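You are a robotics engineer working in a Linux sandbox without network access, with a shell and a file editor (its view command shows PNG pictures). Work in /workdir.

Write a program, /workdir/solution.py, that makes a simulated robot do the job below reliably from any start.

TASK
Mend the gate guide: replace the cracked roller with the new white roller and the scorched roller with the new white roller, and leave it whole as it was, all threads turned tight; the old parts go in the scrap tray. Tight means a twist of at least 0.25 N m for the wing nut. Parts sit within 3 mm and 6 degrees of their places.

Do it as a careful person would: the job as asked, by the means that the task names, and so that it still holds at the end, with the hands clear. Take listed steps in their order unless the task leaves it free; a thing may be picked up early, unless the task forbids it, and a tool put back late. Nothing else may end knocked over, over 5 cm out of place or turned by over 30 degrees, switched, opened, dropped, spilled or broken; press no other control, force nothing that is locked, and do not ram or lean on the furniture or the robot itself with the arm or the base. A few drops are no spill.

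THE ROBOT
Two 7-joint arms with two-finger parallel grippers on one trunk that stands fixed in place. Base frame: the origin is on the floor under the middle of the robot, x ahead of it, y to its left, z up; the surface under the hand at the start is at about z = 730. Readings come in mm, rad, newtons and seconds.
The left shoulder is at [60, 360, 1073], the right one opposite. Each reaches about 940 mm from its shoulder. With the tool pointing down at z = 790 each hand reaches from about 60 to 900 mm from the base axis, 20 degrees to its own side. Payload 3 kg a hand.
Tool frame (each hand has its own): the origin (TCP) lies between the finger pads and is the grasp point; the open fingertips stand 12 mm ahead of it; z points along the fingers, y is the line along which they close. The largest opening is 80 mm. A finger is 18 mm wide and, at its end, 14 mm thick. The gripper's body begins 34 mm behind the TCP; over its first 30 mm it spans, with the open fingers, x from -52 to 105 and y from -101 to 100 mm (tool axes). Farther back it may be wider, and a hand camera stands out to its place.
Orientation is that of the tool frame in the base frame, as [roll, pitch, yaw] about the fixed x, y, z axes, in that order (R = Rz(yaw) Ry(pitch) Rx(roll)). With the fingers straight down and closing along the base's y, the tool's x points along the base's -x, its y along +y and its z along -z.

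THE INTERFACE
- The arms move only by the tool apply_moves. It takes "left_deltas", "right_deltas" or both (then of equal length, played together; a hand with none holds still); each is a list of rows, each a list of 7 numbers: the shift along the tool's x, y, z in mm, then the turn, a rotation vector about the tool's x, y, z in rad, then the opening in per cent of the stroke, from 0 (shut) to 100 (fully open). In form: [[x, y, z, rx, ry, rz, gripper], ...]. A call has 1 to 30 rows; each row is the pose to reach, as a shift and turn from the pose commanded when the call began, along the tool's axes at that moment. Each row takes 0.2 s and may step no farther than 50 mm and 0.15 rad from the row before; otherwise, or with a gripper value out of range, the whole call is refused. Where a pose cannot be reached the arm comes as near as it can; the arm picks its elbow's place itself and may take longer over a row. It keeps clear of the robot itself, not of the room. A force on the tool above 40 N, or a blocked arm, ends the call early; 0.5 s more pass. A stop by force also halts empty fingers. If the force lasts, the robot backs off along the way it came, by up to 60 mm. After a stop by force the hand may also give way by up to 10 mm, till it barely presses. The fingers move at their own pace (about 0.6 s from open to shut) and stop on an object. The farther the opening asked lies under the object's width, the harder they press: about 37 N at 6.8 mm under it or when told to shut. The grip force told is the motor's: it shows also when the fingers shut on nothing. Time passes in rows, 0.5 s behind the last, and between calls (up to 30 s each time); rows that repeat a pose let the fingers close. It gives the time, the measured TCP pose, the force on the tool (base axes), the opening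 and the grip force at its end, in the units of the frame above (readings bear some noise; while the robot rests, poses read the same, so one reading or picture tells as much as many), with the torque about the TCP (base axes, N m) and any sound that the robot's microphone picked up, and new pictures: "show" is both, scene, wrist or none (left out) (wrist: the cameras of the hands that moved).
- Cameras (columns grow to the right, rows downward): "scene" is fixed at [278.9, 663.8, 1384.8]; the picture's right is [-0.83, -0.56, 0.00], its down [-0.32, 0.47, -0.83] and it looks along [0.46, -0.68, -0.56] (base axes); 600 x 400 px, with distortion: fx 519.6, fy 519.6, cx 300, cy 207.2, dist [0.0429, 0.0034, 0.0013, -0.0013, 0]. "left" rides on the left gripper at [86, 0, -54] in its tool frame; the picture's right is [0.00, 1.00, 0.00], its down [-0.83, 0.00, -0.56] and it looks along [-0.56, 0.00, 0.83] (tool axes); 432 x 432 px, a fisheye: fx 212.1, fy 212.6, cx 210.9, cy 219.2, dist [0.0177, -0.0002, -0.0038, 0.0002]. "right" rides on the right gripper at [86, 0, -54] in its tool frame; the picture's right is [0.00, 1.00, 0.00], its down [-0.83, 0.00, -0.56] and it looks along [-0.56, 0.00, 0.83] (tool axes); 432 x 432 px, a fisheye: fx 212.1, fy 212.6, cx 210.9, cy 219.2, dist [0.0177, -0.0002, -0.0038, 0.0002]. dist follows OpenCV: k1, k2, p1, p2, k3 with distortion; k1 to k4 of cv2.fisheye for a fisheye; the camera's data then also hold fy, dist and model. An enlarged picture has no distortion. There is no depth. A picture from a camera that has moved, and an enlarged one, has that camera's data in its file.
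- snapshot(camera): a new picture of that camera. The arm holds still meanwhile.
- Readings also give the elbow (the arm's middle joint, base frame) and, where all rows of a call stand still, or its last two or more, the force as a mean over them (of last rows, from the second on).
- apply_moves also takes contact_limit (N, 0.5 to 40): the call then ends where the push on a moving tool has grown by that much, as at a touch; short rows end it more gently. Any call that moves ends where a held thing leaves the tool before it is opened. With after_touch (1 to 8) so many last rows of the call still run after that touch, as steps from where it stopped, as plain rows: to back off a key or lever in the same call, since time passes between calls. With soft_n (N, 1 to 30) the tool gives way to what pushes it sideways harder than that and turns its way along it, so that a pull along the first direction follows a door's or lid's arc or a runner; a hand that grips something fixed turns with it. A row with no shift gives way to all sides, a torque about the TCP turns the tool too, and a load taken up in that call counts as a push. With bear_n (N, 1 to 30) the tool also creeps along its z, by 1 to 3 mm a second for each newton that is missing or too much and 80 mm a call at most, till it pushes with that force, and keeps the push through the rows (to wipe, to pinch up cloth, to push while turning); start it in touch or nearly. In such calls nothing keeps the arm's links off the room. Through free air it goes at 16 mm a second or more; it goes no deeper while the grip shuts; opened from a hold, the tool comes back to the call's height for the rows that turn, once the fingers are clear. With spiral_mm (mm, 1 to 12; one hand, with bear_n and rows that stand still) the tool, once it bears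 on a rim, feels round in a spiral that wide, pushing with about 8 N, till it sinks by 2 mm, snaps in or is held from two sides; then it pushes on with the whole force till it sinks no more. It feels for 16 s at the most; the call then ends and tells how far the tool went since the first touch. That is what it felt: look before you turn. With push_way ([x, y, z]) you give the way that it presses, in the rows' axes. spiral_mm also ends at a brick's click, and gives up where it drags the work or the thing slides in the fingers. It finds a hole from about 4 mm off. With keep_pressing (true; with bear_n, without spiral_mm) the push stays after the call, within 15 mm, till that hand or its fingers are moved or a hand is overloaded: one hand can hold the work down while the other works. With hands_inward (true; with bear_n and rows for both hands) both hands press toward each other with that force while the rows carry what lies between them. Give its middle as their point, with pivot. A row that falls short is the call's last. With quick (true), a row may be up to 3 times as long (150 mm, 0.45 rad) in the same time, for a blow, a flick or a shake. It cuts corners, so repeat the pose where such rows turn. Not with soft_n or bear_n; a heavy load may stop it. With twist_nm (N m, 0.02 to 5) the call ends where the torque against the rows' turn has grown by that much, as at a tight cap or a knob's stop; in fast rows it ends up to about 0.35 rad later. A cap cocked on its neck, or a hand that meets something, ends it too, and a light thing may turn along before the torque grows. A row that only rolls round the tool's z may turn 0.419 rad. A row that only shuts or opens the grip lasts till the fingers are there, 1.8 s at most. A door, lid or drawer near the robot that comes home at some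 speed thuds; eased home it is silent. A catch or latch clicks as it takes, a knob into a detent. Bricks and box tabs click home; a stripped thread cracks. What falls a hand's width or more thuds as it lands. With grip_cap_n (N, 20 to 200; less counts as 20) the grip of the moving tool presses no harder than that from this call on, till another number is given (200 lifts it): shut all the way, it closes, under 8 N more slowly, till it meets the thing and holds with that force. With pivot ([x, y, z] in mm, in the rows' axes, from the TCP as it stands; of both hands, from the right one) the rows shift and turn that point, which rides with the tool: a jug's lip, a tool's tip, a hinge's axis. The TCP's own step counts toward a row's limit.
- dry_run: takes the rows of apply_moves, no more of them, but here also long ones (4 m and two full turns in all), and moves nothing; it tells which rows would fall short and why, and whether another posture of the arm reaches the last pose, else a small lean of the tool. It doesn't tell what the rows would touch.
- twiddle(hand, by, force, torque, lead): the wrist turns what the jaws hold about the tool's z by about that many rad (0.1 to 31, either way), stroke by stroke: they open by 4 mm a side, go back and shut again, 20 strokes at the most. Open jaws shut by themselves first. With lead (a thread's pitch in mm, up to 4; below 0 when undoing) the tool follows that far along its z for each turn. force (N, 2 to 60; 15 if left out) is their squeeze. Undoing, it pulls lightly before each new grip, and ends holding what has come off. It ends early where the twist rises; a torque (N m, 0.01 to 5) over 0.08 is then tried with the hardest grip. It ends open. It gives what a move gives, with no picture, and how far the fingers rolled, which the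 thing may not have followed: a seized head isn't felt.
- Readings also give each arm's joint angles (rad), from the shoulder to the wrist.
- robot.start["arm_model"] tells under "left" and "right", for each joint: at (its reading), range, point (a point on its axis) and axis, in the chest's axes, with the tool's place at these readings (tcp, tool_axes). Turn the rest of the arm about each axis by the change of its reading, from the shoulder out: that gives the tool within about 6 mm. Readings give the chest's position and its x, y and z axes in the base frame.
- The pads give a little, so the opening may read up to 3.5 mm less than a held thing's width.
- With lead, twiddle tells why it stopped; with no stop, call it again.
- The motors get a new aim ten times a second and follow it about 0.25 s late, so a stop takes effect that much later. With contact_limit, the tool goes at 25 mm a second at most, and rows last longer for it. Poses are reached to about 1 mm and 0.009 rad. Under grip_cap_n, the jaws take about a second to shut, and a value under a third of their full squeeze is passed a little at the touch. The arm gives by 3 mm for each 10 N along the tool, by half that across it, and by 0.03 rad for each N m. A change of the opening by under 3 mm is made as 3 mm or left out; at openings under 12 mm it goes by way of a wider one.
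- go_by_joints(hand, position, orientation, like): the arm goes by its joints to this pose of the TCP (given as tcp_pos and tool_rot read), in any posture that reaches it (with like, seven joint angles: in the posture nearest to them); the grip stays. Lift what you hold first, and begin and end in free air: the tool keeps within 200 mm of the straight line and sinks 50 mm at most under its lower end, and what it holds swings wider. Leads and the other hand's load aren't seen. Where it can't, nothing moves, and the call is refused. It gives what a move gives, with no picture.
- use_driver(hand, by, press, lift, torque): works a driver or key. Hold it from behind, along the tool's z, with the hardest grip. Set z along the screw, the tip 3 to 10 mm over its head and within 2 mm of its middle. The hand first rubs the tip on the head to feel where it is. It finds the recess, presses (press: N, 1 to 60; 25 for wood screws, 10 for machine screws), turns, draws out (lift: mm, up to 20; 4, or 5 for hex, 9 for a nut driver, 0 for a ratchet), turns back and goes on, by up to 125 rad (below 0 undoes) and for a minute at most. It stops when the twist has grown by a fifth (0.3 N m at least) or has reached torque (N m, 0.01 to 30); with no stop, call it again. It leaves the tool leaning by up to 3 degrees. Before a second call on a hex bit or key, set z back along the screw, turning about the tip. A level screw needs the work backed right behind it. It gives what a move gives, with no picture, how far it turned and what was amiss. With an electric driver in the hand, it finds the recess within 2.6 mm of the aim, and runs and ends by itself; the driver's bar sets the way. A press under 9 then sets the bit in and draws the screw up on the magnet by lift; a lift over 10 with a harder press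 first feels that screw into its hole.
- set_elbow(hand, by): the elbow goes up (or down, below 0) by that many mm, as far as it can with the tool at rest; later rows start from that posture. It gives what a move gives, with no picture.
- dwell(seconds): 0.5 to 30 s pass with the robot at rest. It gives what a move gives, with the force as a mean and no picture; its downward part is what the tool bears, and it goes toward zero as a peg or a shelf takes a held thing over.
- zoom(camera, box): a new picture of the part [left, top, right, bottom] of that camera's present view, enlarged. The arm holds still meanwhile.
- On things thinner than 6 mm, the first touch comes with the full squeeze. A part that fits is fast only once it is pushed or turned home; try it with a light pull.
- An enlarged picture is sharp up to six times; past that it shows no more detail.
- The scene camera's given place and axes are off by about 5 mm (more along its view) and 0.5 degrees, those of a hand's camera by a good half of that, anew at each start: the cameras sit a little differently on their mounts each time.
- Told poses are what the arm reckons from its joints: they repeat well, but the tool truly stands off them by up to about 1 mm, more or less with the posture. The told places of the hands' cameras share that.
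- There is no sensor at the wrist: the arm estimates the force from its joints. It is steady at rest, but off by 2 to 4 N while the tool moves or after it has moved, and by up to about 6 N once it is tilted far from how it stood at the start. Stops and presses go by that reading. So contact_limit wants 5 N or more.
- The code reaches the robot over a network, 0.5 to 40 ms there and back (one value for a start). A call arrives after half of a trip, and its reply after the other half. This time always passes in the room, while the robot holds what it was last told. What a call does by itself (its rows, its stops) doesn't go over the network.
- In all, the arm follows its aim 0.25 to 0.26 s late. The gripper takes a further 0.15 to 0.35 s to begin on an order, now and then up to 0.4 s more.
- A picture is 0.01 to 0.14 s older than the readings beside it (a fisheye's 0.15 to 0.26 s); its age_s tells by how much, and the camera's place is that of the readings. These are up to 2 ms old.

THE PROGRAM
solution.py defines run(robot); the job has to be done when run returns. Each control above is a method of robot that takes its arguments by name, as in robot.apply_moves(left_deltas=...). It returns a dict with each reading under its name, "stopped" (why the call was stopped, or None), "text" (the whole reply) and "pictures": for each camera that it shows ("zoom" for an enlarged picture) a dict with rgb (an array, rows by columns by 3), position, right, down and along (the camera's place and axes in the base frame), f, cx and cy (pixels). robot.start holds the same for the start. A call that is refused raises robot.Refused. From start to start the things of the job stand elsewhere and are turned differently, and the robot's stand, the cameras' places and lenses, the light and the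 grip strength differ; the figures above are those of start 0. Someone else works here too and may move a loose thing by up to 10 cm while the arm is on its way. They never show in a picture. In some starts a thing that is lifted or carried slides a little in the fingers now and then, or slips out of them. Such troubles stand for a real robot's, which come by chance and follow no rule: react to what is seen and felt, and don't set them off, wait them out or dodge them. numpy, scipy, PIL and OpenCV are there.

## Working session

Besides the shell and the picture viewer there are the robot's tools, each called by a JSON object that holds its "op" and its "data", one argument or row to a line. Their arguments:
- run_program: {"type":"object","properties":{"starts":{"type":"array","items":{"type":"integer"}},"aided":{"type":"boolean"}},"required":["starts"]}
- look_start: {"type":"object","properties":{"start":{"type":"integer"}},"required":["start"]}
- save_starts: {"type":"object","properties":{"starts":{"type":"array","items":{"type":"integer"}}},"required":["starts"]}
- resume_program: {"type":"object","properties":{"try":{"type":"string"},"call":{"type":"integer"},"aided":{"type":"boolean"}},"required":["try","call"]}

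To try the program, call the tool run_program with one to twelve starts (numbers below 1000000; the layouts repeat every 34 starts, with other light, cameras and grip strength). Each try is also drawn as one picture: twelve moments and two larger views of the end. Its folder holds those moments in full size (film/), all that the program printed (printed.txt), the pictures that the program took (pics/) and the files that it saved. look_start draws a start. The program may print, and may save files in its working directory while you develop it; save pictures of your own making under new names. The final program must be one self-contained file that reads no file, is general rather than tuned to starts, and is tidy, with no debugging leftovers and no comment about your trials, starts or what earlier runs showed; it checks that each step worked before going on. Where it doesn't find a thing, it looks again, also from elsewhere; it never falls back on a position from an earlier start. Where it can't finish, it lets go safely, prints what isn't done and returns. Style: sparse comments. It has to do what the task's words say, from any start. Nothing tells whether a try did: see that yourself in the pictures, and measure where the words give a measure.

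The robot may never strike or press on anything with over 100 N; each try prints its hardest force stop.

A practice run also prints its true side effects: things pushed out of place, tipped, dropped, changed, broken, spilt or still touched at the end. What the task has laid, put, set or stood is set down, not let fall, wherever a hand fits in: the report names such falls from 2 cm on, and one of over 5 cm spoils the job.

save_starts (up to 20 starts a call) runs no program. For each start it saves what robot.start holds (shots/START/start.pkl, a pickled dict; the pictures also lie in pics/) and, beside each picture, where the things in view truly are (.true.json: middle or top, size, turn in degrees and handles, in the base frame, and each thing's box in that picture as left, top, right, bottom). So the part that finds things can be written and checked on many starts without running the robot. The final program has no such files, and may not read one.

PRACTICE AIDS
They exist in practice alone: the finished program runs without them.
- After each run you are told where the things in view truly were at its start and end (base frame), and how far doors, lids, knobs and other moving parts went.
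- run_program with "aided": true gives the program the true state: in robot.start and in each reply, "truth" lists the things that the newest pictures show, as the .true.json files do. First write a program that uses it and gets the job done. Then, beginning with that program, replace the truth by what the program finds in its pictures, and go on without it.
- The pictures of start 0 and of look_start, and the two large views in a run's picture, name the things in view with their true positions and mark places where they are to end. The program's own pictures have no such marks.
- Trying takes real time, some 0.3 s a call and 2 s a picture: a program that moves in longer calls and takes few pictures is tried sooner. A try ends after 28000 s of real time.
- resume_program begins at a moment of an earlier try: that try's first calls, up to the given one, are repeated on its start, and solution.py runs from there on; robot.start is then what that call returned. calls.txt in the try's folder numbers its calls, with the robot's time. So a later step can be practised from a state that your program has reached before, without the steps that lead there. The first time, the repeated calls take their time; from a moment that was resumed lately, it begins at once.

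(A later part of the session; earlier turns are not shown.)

View /workdir/view/m.png

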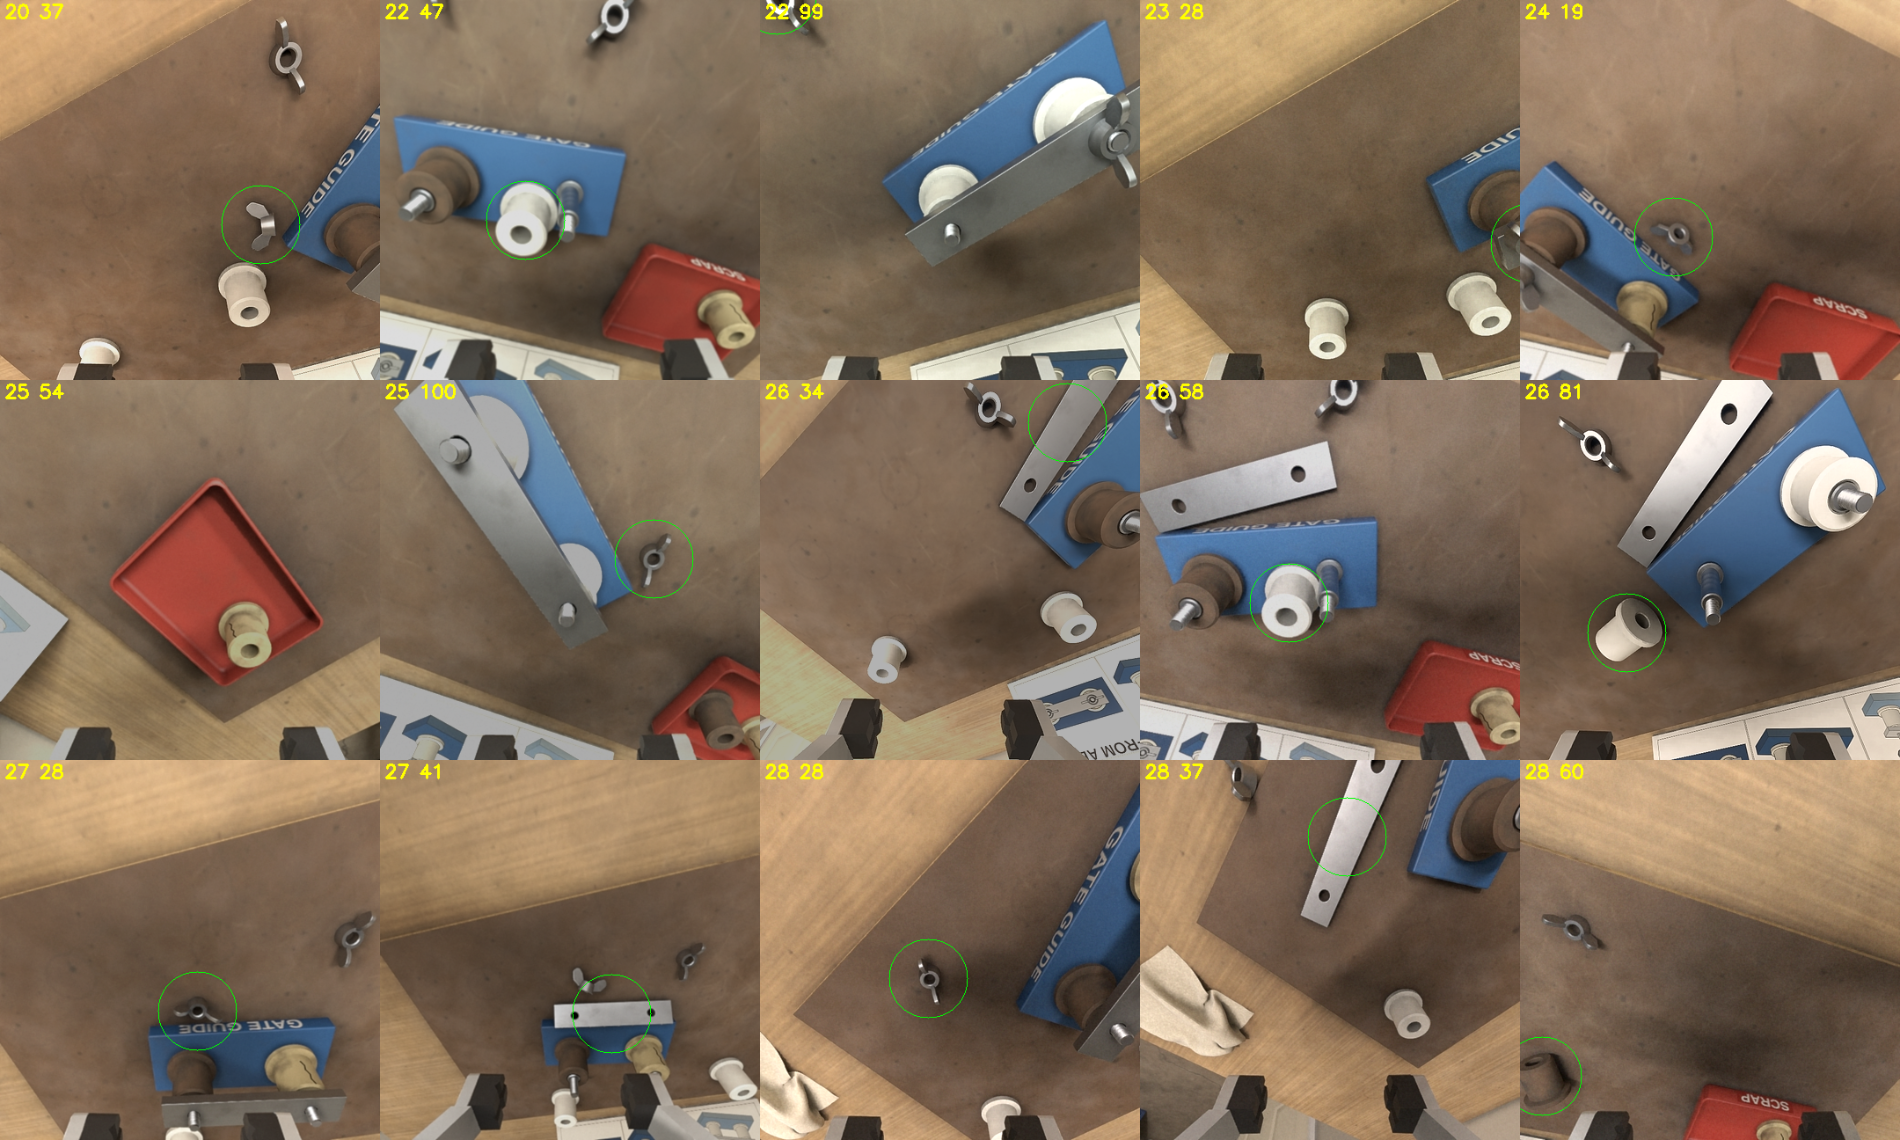

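```bash
cd /workdir && cat build.sh && wc -l src/*.py && cat src/a_geom.py src/b_shapes.py
```

```text
#!/bin/bash
# build.sh dev|final
cd /workdir; cat src/[a-z]_*.py > solution.py
if [ "$1" != final ]; then cat dev/hooks.py $2 >> solution.py; fi
python3 -m py_compile solution.py; date
  165 src/a_geom.py
  148 src/b_shapes.py
  190 src/c_vision.py
  164 src/d_hand.py
  410 src/e_scene.py
  272 src/f_job.py
 1349 total
"""Mends the gate guide: nuts off, bar off, old rollers to the tray, new rollers on, bar on, nuts tight.

Things are found by fitting their edges to the hand cameras' pictures. Lengths are in mm, angles in rad.
"""
from collections import namedtuple
from operator import itemgetter

import cv2
import numpy as np
from scipy.spatial import ConvexHull
from scipy.spatial.transform import Rotation

PI = np.pi
ORIGIN, UP = np.zeros(3), np.array([0.0, 0.0, 1.0])
DOWN = np.diag([-1.0, 1.0, -1.0])
first = itemgetter(0)


# ---------------------------------------------------------------- geometry

def rot(x=0.0, y=0.0, z=0.0):
    return cv2.Rodrigues(np.array([x, y, z], float))[0]


def rotvec(R):
    return Rotation.from_matrix(R).as_rotvec()


def wrap(angle, period=2 * PI):
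    return (angle + period / 2) % period - period / 2


def norm(v):
    return np.linalg.norm(v, axis=-1)


def at_height(p, z):
    return np.array([p[0], p[1], z], float)


def tool_axes(heading, pitch=0.0):
    """Fingers down with the camera behind them as seen along `heading`; `pitch` swings the fingertips forward."""
    return rot(z=heading) @ rot(y=-pitch) @ DOWN


def turns(count, span=2 * PI):
    return np.arange(count) * span / count


def around(reach, step):
    return np.arange(-(reach // step), reach // step + 1) * step


def grid(centre, reach, step, rise=0):
    axes = [around(r, step) for r in (*np.broadcast_to(reach, 2), rise)]
    return np.stack(np.meshgrid(*axes), -1).reshape(-1, 3) + np.asarray(centre, float)


def corners(boxes):
    return np.array([(x, y, z) for b in boxes for x in b[:, 0] for y in b[:, 1] for z in b[:, 2]])


class Pose:
    def __init__(self, p=ORIGIN, R=np.eye(3)):
        self.p, self.R = np.array(p, float), R

    def __matmul__(self, other):
        if isinstance(other, Pose):
            return Pose(self @ other.p, self.R @ other.R)
        return np.asarray(other) @ self.R.T + self.p

    def inv(self):
        return Pose(-self.R.T @ self.p, self.R.T)

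    def shifted(self, by):
        return Pose(self.p + by, self.R)

    def raised(self, by):
        return self.shifted(by * UP)

    def turned(self, by):
        return Pose(self.p, rot(z=by) @ self.R)

    @property
    def yaw(self):
        return np.arctan2(self.R[1, 0], self.R[0, 0])

    @property
    def tilt(self):
        return np.arccos(np.clip(self.R[2, 2], -1, 1))


class Shape:
    """Convex solids, and points on their edges. A row of `edges`: point, tangent, two face normals, is-a-crease."""

    def __init__(self, solids=(), edges=np.zeros((0, 13))):
        self.solids, self.edges = list(solids), edges

    def __add__(self, other):
        return Shape(self.solids + other.solids, np.vstack([self.edges, other.edges]))

    @property
    def points(self):
        return self.edges[:, :3]

    def moved(self, pose):
        solids = [(n @ pose.R.T, d - n @ pose.R.T @ pose.p) for n, d in self.solids]
        e = self.edges
        vectors = (e[:, 3:12].reshape(-1, 3) @ pose.R.T).reshape(-1, 9)
        return Shape(solids, np.hstack([pose @ e[:, :3], vectors, e[:, 12:]]))

    def blank(self):
        return Shape(self.solids)

    def hides(self, points, eye):
        hidden = np.zeros(len(points), bool)
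        for n, d in self.solids:
            a, b = points @ n.T + d + 0.03, n @ eye + d + 0.03
            cut = a / np.where(a == b, 1e-9, a - b)
            enter = np.where(a > b, cut, 0).max(1, initial=0)
            leave = np.where(a < b, cut, 1).min(1, initial=1)
            hidden |= enter < leave
        return hidden

    def outline(self, eye, most=None):
        e = self.edges
        to_eye = eye - e[:, :3]
        a, b = (to_eye * e[:, 6:9]).sum(1) > 0, (to_eye * e[:, 9:12]).sum(1) > 0
        e = e[(a != b) | (a & b & (e[:, 12] > 0))]
        if most and len(e) > most:
            e = e[np.linspace(0, len(e) - 1, most).astype(int)]
        e = e[~self.hides(e[:, :3], eye)]
        return e[:, :3], e[:, 3:6]


def hull(points, spacing=3.0, crease=0.9):
    points = np.array(points, float)
    h = ConvexHull(points)
    edges, due = [], 0.5
    for i, neighbours in enumerate(h.neighbors):
        for k, j in enumerate(neighbours):
            n, m = h.equations[i, :3], h.equations[j, :3]
            if j > i and n @ m < 0.9999:
                a, b = points[np.delete(h.simplices[i], k)]
                count, due = divmod(due + norm(b - a) / spacing, 1)
                edges += [[*(a + (b - a) * (s + 0.5) / count), *((b - a) / norm(b - a)), *n, *m, n @ m < np.cos(crease)]
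                          for s in range(int(count))]
    planes = np.unique(h.equations.round(5), axis=0)
    return Shape([(planes[:, :3], planes[:, 3])], np.array(edges).reshape(-1, 13))


def box(x, y, z, spacing=4.0):
    return hull([(a, b, c) for a in x for b in y for c in z], spacing)


def lathe(profile, spacing=2.5, sides=28):
    angles = np.arange(sides) * 2 * PI / sides
    return hull([(r * np.cos(a), r * np.sin(a), z) for r, z in profile for a in angles], spacing)


def ring(radius, z, facing=1, x=0.0, spacing=2.0):
    angles = np.arange(0, 2 * PI, spacing / radius)
    return Shape([], np.array([[x + radius * np.cos(a), radius * np.sin(a), z, -np.sin(a), np.cos(a), 0,
                                0, 0, facing, 0, 0, facing, 1] for a in angles]))


# ---------------------------------------------------------------- the things, each with its origin under its middle

BOARD_TOP, BOARD_THICK = 742.0, 12.0
POST_X = (-52.0, 52.0)
BASE_TOP, ROLLER_SEAT, BAR_SEAT, NUT_SEAT, STUD_TOP = 20.7, 26.0, 80.0, 90.0, 104.0
THREAD_PITCH, THREAD_LENGTH = 1.5, 9.3
TRAY_FLOOR = 4.0

BOARD = box((-200, 200), (-430, 430), (-BOARD_THICK, 0), 12)
TRAY = hull([(a * x, b * y, z) for a in (-1, 1) for b in (-1, 1) for x, y, z in ((82, 62, 0), (84, 64, 28))], 6)
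BRACKET = box((-94.5, 94.5), (-39.5, 39.5), (0.5, BASE_TOP))
BAR = box((-80, 80), (-16, 16), (0, 10), 3)
for post_x in POST_X:
    BAR += ring(5.8, 10, x=post_x, spacing=1.2)
    for piece in ([(12, 22), (12, 25.5)], [(8, 26), (8, 79), (6.8, 80)], [(4.7, 80), (4.7, 102), (3.9, STUD_TOP)]):
        BRACKET += lathe(piece).moved(Pose([post_x, 0, 0]))
ROLLER = lathe([(26, 0), (26, 6), (20, 8)]) + lathe([(20, 8), (20, 50), (18, 52)]) + ring(8.9, 52) + ring(8.9, 0, -1)
WING = [(9.5, 3.8), (19.8, 8.3), (24.4, 17.8), (23.8, 20.3), (22.3, 22.8), (20.5, 23.9), (18.6, 24), (16.9, 23.5),
        (12, 19.7), (7.3, 12)]
NUT = lathe([(11, 0), (9, 12)], 1.3) + ring(5.7, 12, spacing=1.0) + ring(5.7, 0, -1, spacing=1.0)
for wing_side in (-1, 1):
    NUT += hull([(wing_side * x, y, z) for x, z in WING for y in (-1.7, 1.7)], 1.6, 1.3)


def fingers(opening):
    pad = box((-9, 9), (0, 9.8), (-6.2, 8.9), 1.2) + box((-9, 9), (9.8, 14.5), (-6.2, 8.9), 1.2)
    link = hull([(x, y, z) for x in (-9.2, 9.2) for y, z in ((8, -6.3), (15, -6.3), (15, -23), (27, -23), (15, -35), (27, -35))])
    finger = (pad + link.blank()).moved(Pose([0, opening / 2, 0]))
    return finger + finger.moved(Pose(R=rot(z=PI))) + box((-22, 22), (-102, 102), (-90, -33)).blank()


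BODY_BOXES = np.array([[(-24, -101, -60), (24, 101, -34)], [(-34, -103, -100), (34, 103, -52)],
                       [(-53, -45, -100), (0, 45, -45)], [(68, -20, -100), (108, 20, -42)],
                       [(-62, -62, -260), (62, 62, -100)]], float)
BODY_CORNERS = corners(BODY_BOXES)


def hand_boxes(opening):
    """Lower and upper corners of the fingers, the gripper's body, its camera and the wrist, in the tool's frame."""
    y = opening / 2
    return np.vstack([[[(-9, y, -8), (9, y + 15, 12)], [(-9, -y - 15, -8), (9, -y, 12)],
                       [(-10, y + 8, -34), (10, y + 27, -10)], [(-10, -y - 27, -34), (10, -y - 8, -10)]], BODY_BOXES])


class Thing:
    """`period` is the turn after which it looks the same; `rests` and `leans` are the (roll, pitch) it may lie at."""
    shape, half, height, period = None, (0, 0), 0.0, PI
    grain, least_score = 2.0, 0.5
    rests, leans, holes = [(0, 0)], [], []

    def __init__(self, name, pose):
        self.name, self.pose = name, pose

    @property
    def middle(self):
        return self.pose @ (self.height / 2 * UP)

    @property
    def points(self):
        return self.pose @ self.shape.points

    @property
    def radius(self):
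        return float(np.hypot(self.half[0], self.height / 2))

    @property
    def toppled(self):
        return self.pose.tilt > 0.3

    def gap_to(self, points):
        """Level distance from its footprint."""
        if self.toppled or not self.period:
            return norm(points[..., :2] - self.middle[:2]) - (self.radius if self.toppled else self.half[0])
        over = np.abs((self.pose.inv() @ points)[..., :2]) - self.half
        return norm(np.maximum(over, 0)) + np.minimum(over.max(-1), 0)

    def surface(self, points):
        """Height of its upper side at these points, 0 beside it."""
        return (self.gap_to(points) < 0) * (self.middle[2] + self.height / 2)

    def postures(self, tilts):
        spans = [(roll, pitch, 2 * PI if roll % PI or pitch % PI else self.period) for roll, pitch in tilts]
        return [Pose(R=rot(z=yaw) @ rot(y=pitch) @ rot(x=roll)) @ Pose(-self.height / 2 * UP)
                for roll, pitch, span in spans for yaw in turns(max(1, round(span * self.radius / 5.5)), span)]


class Board(Thing):
    shape, half = BOARD, (200, 430)


class Bracket(Thing):
    shape, half, height, grain, least_score = BRACKET, (95, 40), STUD_TOP, 1.0, 0.55

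    def surface(self, points):
        return (self.gap_to(points) < 0) * (self.pose.p[2] + BASE_TOP)


class Tray(Thing):
    shape, half, height, grain = TRAY, (84, 64), 28.0, 2.5

    def surface(self, points):
        gap = self.gap_to(points)
        return (gap < 0) * (self.pose.p[2] + np.where(gap < -3, TRAY_FLOOR, self.height))


class Part(Thing):
    """`seat` is its place in the bracket's frame. A grip is a frame on it, pinched along y, and the width there."""
    grips = []

    def __init__(self, name, pose, seat=None):
        super().__init__(name, pose)
        self.seat = seat

    def holds(self):
        """Tool poses in its own frame, as (kind of hold, pose, width)."""
        pitches = around(PI, 0.1) if self.toppled else (0, 0.07, 0.14, 0.21, 0.28, 0.35, 0.45, 0.55, 0.62, -0.2, -0.4, -0.6, -0.8, -1.0)
        for index, (frame, width) in enumerate(self.grips if self.toppled else self.grips[:1]):
            for heading in turns(2 if self.period else 72 if self.toppled else 24):
                for pitch in pitches:
                    hold = frame @ Pose(R=tool_axes(heading, pitch))
                    _, slant, down = self.pose.R[2] @ hold.R
                    if down < -0.4 and abs(slant) < (0.07 if self.toppled and not self.period else 0.65):
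                        yield (index, pitch, heading * self.period), hold, width


class Roller(Part):
    shape, half, height, period, least_score = ROLLER, (26, 26), 52.0, 0, 0.42
    rests = [(0, 0), (0, PI), (0, 1.71)]
    leans = [(0, pitch) for pitch in np.arange(0.2, 3.0, 0.22)]
    holes = [ORIGIN]
    grips = [(Pose(z * UP), 39.5) for z in (49.5, 32, 20)]


class Bar(Part):
    shape, half, height, least_score = BAR, (80, 16), 10.0, 0.6
    rests = [(0, 0), (PI / 2, 0)]
    leans = [(roll, pitch) for roll in around(0.9, 0.4) for pitch in (0, 0.11, 0.22, 0.35, 0.5)]
    holes = [np.array([x, 0, 0]) for x in POST_X]
    grips = [(Pose(13 * UP), 31.8)] + [(Pose([0, 6 * side, 5], rot(x=-side * PI / 2)), 10.0) for side in (-1, 1)]


class Nut(Part):
    shape, half, height, least_score = NUT, (25, 11), 24.0, 0.45
    rests = [(0, 0), (1.97, 0)]
    leans = [(roll, pitch) for roll in turns(9, PI) for pitch in around(0.8, 0.37)]
    holes = [ORIGIN]
    grips = [(Pose(14 * UP), 19.5), (Pose(17.8 * UP, rot(z=PI / 2)), 48.0)]
```

```bash
cd /workdir && cat src/c_vision.py src/d_hand.py
```

```text
# ---------------------------------------------------------------- pictures

MOUNT = Pose([86.1, 0, -54.1], np.array([[0, 1, 0], [-0.82645, 0, -0.56301], [-0.56301, 0, 0.82645]]).T)


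def sample(image, uv):
    flat = uv.reshape(-1, uv.shape[-2], 2).astype(np.float32)
    return cv2.remap(image, flat, None, cv2.INTER_LINEAR).reshape(*uv.shape[:-1], -1)


def project(lens, points):
    """Pixels of points that are given in the camera's frame."""
    xy, z = points[..., :2], points[..., 2:]
    if lens.get("model") == "fisheye":
        r = np.maximum(norm(xy)[..., None], 1e-9)
        angle = np.arctan2(r, z)
        flat = xy / r * angle * np.polyval([*lens["dist"][::-1], 1], np.minimum(angle, 1.5) ** 2)
    else:
        flat = xy / np.maximum(z, 1e-3)
    return flat * [lens["f"], lens.get("fy", lens["f"])] + [lens["cx"], lens["cy"]]


class View:
    """A picture of a hand's camera with the directions of its edges. `cover` is what stands in the way."""

    def __init__(self, hand, picture, opening):
        self.hand, self.lens, self.opening = hand, picture, opening
        axes = np.array([picture["right"], picture["down"], picture["along"]]).T
        self.tool = Pose(picture["position"], Rotation.from_matrix(axes).as_matrix()) @ MOUNT.inv()
        self.rgb = np.asarray(picture["rgb"], np.float32)
        smooth = cv2.GaussianBlur(self.rgb, (0, 0), 1.0)
        level = cv2.GaussianBlur(self.rgb, (0, 0), 4.0) + 15
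        mix = np.float32([[0.33, 0.33, 0.33], [1.2, 0, -1.2], [-0.6, 1.2, -0.6]]).T
        self.gx, self.gy = (cv2.Sobel(smooth, -1, a, 1 - a, scale=0.125) / level @ mix for a in (1, 0))
        xx, yy, xy = (self.gx ** 2).sum(2), (self.gy ** 2).sum(2), (self.gx * self.gy).sum(2)
        self.noise = max(0.008, 2.5 * float(np.sqrt(np.percentile((xx + yy)[level[..., 0] > 25], 40))))
        self.field = np.dstack([xx - yy, 2 * xy, xx + yy]) / (xx + yy + self.noise ** 2)[..., None]
        self.clear = np.zeros(self.rgb.shape[:2], np.float32)
        self.clear[3:-3, 3:-3] = 1
        self.blurred, self.cover = {}, Shape()

    @property
    def camera(self):
        return self.tool @ self.hand.mount

    def pixels(self, points):
        return project(self.lens, self.camera.inv() @ points)

    def mask_hand(self):
        y = self.opening / 2
        pieces = [[(x, s * (y + b), z) for x in (-10, 10) for b, z in outline] for s in (-1, 1)
                  for outline in (((-1, 10), (15.5, 10), (-1, -7), (15.5, -7)), ((7, -6), (16, -6), (29, -23), (12, -40), (29, -40)))]
        pieces += [[(x, b, z) for x, z in ((-22, -32), (24, -32), (40, -100)) for b in (a, a + 26)] for a in range(-104, 104, 26)]
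        for piece in pieces:
            uv = np.clip(self.pixels(self.tool @ np.array(piece)), -5000, 5000).astype(np.int32)
            cv2.fillConvexPoly(self.clear, cv2.convexHull(uv), 0)
        if self.lens.get("model") == "fisheye":
            v, u = np.indices(self.clear.shape)
            self.clear[np.hypot(u - self.lens["cx"], v - self.lens["cy"]) > 1.08 * self.lens["f"]] = 0

    def colours(self, points):
        """Logarithm of the colour at each point; NaN where it isn't in view."""
        uv = np.clip(self.pixels(points), -9999, 9999)
        hidden = self.cover.hides(points.reshape(-1, 3), self.camera.p).reshape(*points.shape[:-1], 1)
        return np.where(hidden | (sample(self.clear, uv) < 0.9), np.nan, np.log(sample(self.rgb, uv) + 8))

    def directions(self, blur):
        blur = round(2 * np.log2(max(blur, 0.7)))
        if blur not in self.blurred:
            f = cv2.GaussianBlur(self.field * self.clear[..., None], (0, 0), 2 ** (blur / 2))
            self.blurred[blur] = np.dstack([f[..., :2] / (0.75 * f[..., 2:] + 0.25), self.clear])
        return self.blurred[blur]

    def trace(self, points, tangents):
        """Pixels and unit normals of edge points that are given in the camera's frame."""
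        uv = project(self.lens, points)
        along = project(self.lens, points + 0.2 * tangents) - uv
        along /= norm(along)[..., None] + 1e-9
        return np.clip(uv, -9999, 9999), along[..., ::-1] * [1, -1]

    def agreement(self, points, tangents, blur=0.7):
        """How well the picture's edges run along these (base frame): about 0 for clutter, up to 1."""
        back = self.camera.inv()
        uv, n = self.trace(back @ points, tangents @ back.R.T)
        f = sample(self.directions(blur), uv)
        match = (n[..., 0] ** 2 - n[..., 1] ** 2) * f[..., 0] + 2 * n[..., 0] * n[..., 1] * f[..., 1]
        return (match * f[..., 2]).sum(-1) / np.maximum(f[..., 2].sum(-1), max(30, 0.5 * uv.shape[-2]))

    def outline(self, shape, pose, most=None):
        eye = self.camera.p
        points, tangents = shape.outline(pose.inv() @ eye, most)
        seen = ~self.cover.hides(pose @ points, eye)
        return points[seen], tangents[seen]

    def score(self, shape, pose):
        points, tangents = self.outline(shape, pose)
        return float(self.agreement(pose @ points, tangents @ pose.R.T)) if len(points) > 8 else 0.0

    def nearest_edges(self, uv, normals, reach):
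        """For each point the offset of the likeliest edge along its normal, and a weight for it."""
        steps = np.arange(-np.ceil(reach) - 1, np.ceil(reach) + 1.1, 0.5)
        lines = uv[:, None] + steps[:, None] * normals[:, None]
        gx, gy = sample(self.gx, lines), sample(self.gy, lines)
        nx, ny = normals[:, :1, None], normals[:, 1:, None]
        strength = norm(gx * nx + gy * ny)
        clean = np.maximum(strength - 1.5 * norm(gy * nx - gx * ny), 0) * sample(self.clear, lines)[..., 0]
        left, mid, right = strength[:, :-2], strength[:, 1:-1], strength[:, 2:]
        worth = (clean / (clean + 2 * self.noise))[:, 1:-1] * ((mid >= left) & (mid > right) & (mid > 0.7 * self.noise))
        best = np.arange(len(uv)), (worth * np.exp(-(steps[1:-1] / reach) ** 2)).argmax(1)
        between = 0.25 * (right[best] - left[best]) / np.maximum(2 * mid[best] - left[best] - right[best], 1e-9)
        return steps[1:-1][best[1]] + np.clip(between, -0.25, 0.25), worth[best]


def fit_edges(terms, spread, step):
    """Parameters x, expected within `spread` of zero, that lay the shapes' edges on the pictures' edges.

    A term is (view, shape, place); place(x) is the shape's pose in the camera's frame.
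    """
    spread = np.maximum(spread, 1e-6)
    x = np.zeros(len(spread))
    for reach in step * np.array([1.4, 0.9, 0.55, 0.3, 0.3]):
        rows, gaps, weights, widths = [], [], [], []
        for view, shape, place in terms:
            pose = place(x)
            points, tangents = view.outline(shape, view.camera @ pose)
            if not len(points):
                continue
            uv, normals = view.trace(pose @ points, tangents @ pose.R.T)
            width = max(2.0, reach * view.lens["f"] / np.median(norm(pose @ points)))
            gap, weight = view.nearest_edges(uv, normals, width)
            moved = [project(view.lens, place(x + nudge) @ points) - uv for nudge in np.diag(spread * 1e-3)]
            rows.append((np.array(moved) * normals).sum(-1).T * 1e3)
            gaps.append(gap)
            weights.append(weight)
            widths.append(np.full(len(gap), 0.4 * width))
        if not rows:
            break
        J, gap, weight, width = np.vstack(rows), np.hstack(gaps), np.hstack(weights), np.hstack(widths)
        change = np.zeros(len(x))
        for _ in range(5):
            w = 0.5 * weight / (1 + ((gap - J @ change) / width) ** 2) ** 2
            change = np.linalg.solve(J.T * w @ J + np.eye(len(x)), J.T @ (w * gap) - x / spread)
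        x = x + change * spread
    return x


def nudged(pose, x):
    """The pose shifted by x[:3] and turned about its own origin by x[3:], in the parent's axes."""
    return Pose(pose.p + x[:3], rot(*x[3:]) @ pose.R)


def search(views, shape, postures, spots, step, keep=3, settle=lambda posture, spots: spots):
    """The likeliest poses of a shape, out of each posture shifted to each spot."""
    tiles, tile_of = np.unique(np.round((spots - spots.mean(0)) / max(50, 25 * step)), axis=0, return_inverse=True)
    found = []
    for tile in range(len(tiles)):
        for posture in postures:
            here = settle(posture, spots[tile_of.ravel() == tile])
            centre, scores = here.mean(0), [np.zeros(len(here))]
            for view in views:
                points, tangents = view.outline(shape, posture.shifted(centre), 110)
                if len(points) > 8:
                    blur = 0.45 * step * view.lens["f"] / norm(centre + posture.p - view.camera.p)
                    scores.append(view.agreement(posture @ points + here[:, None], tangents @ posture.R.T, blur))
            total = np.max(scores, 0) + np.sum(scores, 0)
            found.append((total.max(), posture.shifted(here[total.argmax()])))
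    return [pose for _, pose in sorted(found, key=first, reverse=True)[:keep]]


def best_fit(views, shape, poses, spread, step):
    """Refines each pose and gives the best as (score, pose)."""
    fits = []
    for pose in poses:
        terms = [(view, shape, lambda x, back=view.camera.inv(): back @ nudged(pose, x)) for view in views]
        fitted = nudged(pose, fit_edges(terms, spread, step))
        fits.append((np.mean([view.score(shape, fitted) for view in views]), fitted))
    return max(fits, key=first)


def fit_mount(views, own, shape, pose):
    """Fits the camera's seat on its hand along with a shape's pose, as (score, seat, pose). `own` shows the fingers."""
    hand = own.hand
    for step in (2, 1.2):
        seat = hand.mount
        terms = [(v, shape, lambda x, v=v: (v.tool @ nudged(seat, x[:6])).inv() @ nudged(pose, x[6:])) for v in views]
        terms.append((own, fingers(own.opening), lambda x: nudged(seat, x[:6]).inv()))
        x = fit_edges(terms, [1, 1, 1, 0.004, 0.004, 0.004, 2, 2, 1, 0, 0, 0.02], step)
        hand.mount, pose = nudged(seat, x[:6]), nudged(pose, x[6:])
    return np.mean([view.score(shape, pose) for view in views]), hand.mount, pose

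# ---------------------------------------------------------------- the hands

WRIST_BACK, WRIST_ASIDE, EASY_STRETCH, FULL_STRETCH = 207.0, 88.0, 698.0, 709.0
STROKE, ZOOM_FIELD = 80.0, 1.3


class Trouble(Exception):
    pass


class Slipped(Trouble):
    pass


class Hand:
    def __init__(self, robot, name):
        self.robot, self.name, self.mount = robot, name, MOUNT
        start = robot.start
        self.shoulder = np.add(start["chest position"], start["arm_model"][name]["point"][0])
        self.side = np.sign(self.shoulder[1])
        self.lens = start["pictures"][name]
        self.home = Pose([420, 460 * self.side, 970], DOWN)
        self.read(start)
        self.aim, self.opening, self.settled = self.pose, self.width, True
        self.load, self.load_pose, self.floor = None, None, BOARD_TOP

    def read(self, reply):
        position, angles, self.width, moment = (reply[f"{self.name}_{k}"] for k in ("tcp_pos", "tool_rot", "gripper_width", "moment"))
        self.pose, self.twist = Pose(position, Rotation.from_euler("xyz", angles).as_matrix()), moment[2]

    def bearing(self, p):
        return np.arctan2(p[1] - self.shoulder[1], p[0] - self.shoulder[0])

    def stretch(self, tool):
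        """The least distance from shoulder to wrist that this pose needs."""
        reach = tool.p - WRIST_BACK * tool.R[:, 2] - self.shoulder
        along = reach @ tool.R[:, 2]
        return np.hypot(along, np.sqrt(max(reach @ reach - along ** 2, 0)) - WRIST_ASIDE)

    def lean_into_reach(self, tool, pivot, limit=FULL_STRETCH):
        """The pose leant about the pivot toward the shoulder no more than the arm needs, and that angle."""
        bearing = self.bearing(pivot)
        for angle in np.arange(0, 0.4, 0.01):
            R = rot(angle * np.sin(bearing), -angle * np.cos(bearing))
            leant = Pose(pivot + R @ (tool.p - pivot), R @ tool.R)
            if self.stretch(leant) <= limit:
                break
        return leant, angle

    def attitude(self, tool):
        """Lean (two numbers) and heading, the latter counted on from the middle of the last joint's range."""
        axis = np.cross(-UP, tool.R[:, 2])
        lean = axis / max(norm(axis), 1e-9) * np.arctan2(norm(axis), -tool.R[2, 2])
        middle = self.bearing(tool.p) - self.side * PI / 4
        return np.array([*lean[:2], middle + wrap(Pose(R=rot(*lean).T @ tool.R @ DOWN).yaw - middle)])

    def heading(self, tool):
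        return self.attitude(tool)[2] - self.bearing(tool.p)

    def line(self, start, goal, step=42.0):
        """Waypoints that start and end gently."""
        a, b = self.attitude(start), self.attitude(goal)
        rows = max(norm(goal.p - start.p) / step, norm(b - a) / 0.135)
        if rows < 1e-3:
            return []
        pace = np.array([0.4] + [1] * int(np.ceil(max(rows - 1.2, 0))) + [0.6, 0.2] if step > 10 else [1] * int(np.ceil(rows)))
        way = []
        for t in np.cumsum(pace) / pace.sum():
            x, y, heading = a + (b - a) * t
            way.append((Pose(start.p + (goal.p - start.p) * t, rot(x, y) @ tool_axes(heading)), self.opening))
        return way

    def rows(self, way):
        """As many of the waypoints as fit into one call."""
        back, rows, last = self.aim.inv(), [], np.zeros(3)
        for pose, opening in way[:30]:
            step = back @ pose
            turn = rotvec(step.R)
            turn = min(turn, turn * (1 - 2 * PI / max(norm(turn), 1e-9)), key=lambda v: norm(v - last))
            if rows and norm(turn - last) > 0.148 and norm(turn[:2]) > 1e-6:
                break
            rows.append([float(v) for v in (*step.p, *turn, np.clip(100 * opening / STROKE, 0, 100))])
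            last = turn
        return rows

    def send(self, rows, **options):
        reply = self.robot.apply_moves(**{self.name + "_deltas": rows}, **options)
        self.read(reply)
        return reply["stopped"]

    def play(self, way, **options):
        """Runs (pose, opening) waypoints; False if the robot stopped on the way."""
        while way:
            rows = self.rows(way)
            stopped = self.send(rows, **options)
            (self.aim, self.opening), way, self.settled = way[len(rows) - 1], way[len(rows):], False
            error = self.aim.inv() @ self.pose
            if norm(rotvec(error.R)) > 0.04 or stopped and "line" not in stopped:
                self.aim = self.pose
            elif norm(error.p) > 4 or stopped:
                self.aim = Pose(self.pose.p, self.aim.R)
            if self.load and stopped:
                self.send(self.rows([(self.aim, 0)] * 4))
            if self.load and self.width < 1.5:
                raise Slipped(f"the {self.load.name} slipped out of the fingers")
            if stopped:
                return False
        return True

    def move(self, *goals, step=42.0, settle=False, **options):
        way = [w for a, b in zip((self.aim, *goals), goals) for w in self.line(a, b, step)]
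        done = self.play(way + way[-1:] * (3 if settle else 0), **options)
        self.settled = self.settled or bool(settle and done and way)
        return done

    def lower(self, goal, pause_at, touch=7):
        """Straight down till a touch, with the arm's lag taken out on the way. Gives the distance left."""
        if self.move(Pose(at_height(goal.p, self.aim.p[2]), goal.R), goal.raised(pause_at), step=5, contact_limit=8):
            self.aim = Pose(self.pose.p, self.aim.R)
            way = self.line(Pose(at_height(goal.p, self.aim.p[2]), goal.R), goal, 2.6 if pause_at < 25 else 4)
            self.play(way + way[-1:], contact_limit=touch)
        return max(self.pose.p[2] - goal.p[2], norm((self.pose.p - goal.p)[:2]) - 1.5)

    def feel_for_hole(self, goal):
        self.play([(self.aim, self.opening)] * 3, bear_n=7, spiral_mm=4, push_way=(-UP @ self.aim.R).tolist())
        self.aim = Pose(self.pose.p, self.aim.R)
        return self.pose.p[2] - goal.p[2]

    def grip(self, opening):
        self.play([(self.aim, opening)] * 2)

    def roll(self, by, climb=0.0, step=0.41):
        """Waypoints that turn the tool about its own axis, counter-clockwise as seen from above."""
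        count = max(1, int(np.ceil(abs(by) / step)))
        return [(Pose(self.aim.p - t * climb * self.aim.R[:, 2], self.aim.R @ rot(z=-t * by)), self.opening)
                for t in np.arange(1, count + 1) / count]

    def look(self, points=None, margin=0.0):
        """An enlarged picture of the points and a margin round them, or else the whole fisheye picture."""
        if not self.settled:
            self.play([(self.aim, self.opening)] * 2)
            self.settled = True
        if points is not None:
            local = (self.pose @ self.mount).inv() @ np.atleast_2d(points)
            depth = np.maximum(local[:, 2:], 20)
            flat, border = local[:, :2] / depth, margin * norm(local)[:, None] / depth ** 2
            low, high = np.clip([(flat - border).min(0), (flat + border).max(0)], -ZOOM_FIELD, ZOOM_FIELD)
            half = max(0.17, (high - low).max() / 2)
            if half < 1.1:
                centre = np.clip((low + high) / 2, half - ZOOM_FIELD, ZOOM_FIELD - half)
                uv = np.sort(project(self.lens, grid([*centre, 1], half, half)[[0, 2, 6, 8]]), 0)
                reply = self.robot.zoom(camera=self.name, box=[int(v) for v in (*uv[1], *(uv[2] + 1))])
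                return View(self, reply["pictures"]["zoom"], self.width)
        return View(self, self.robot.snapshot(camera=self.name)["pictures"][self.name], self.width)

    def find_own_fingers(self):
        """First estimate of how the camera sits on its mount."""
        shape = fingers(self.width)
        view = self.look(self.pose @ shape.points, 12)
        poses = search([view], shape, [view.tool], grid(ORIGIN, 11, 1.5, 12), 1.5)
        self.mount = best_fit([view], shape, poses, [3, 3, 3, 0, 0, 0], 1.3)[1].inv() @ view.camera
        return view
```

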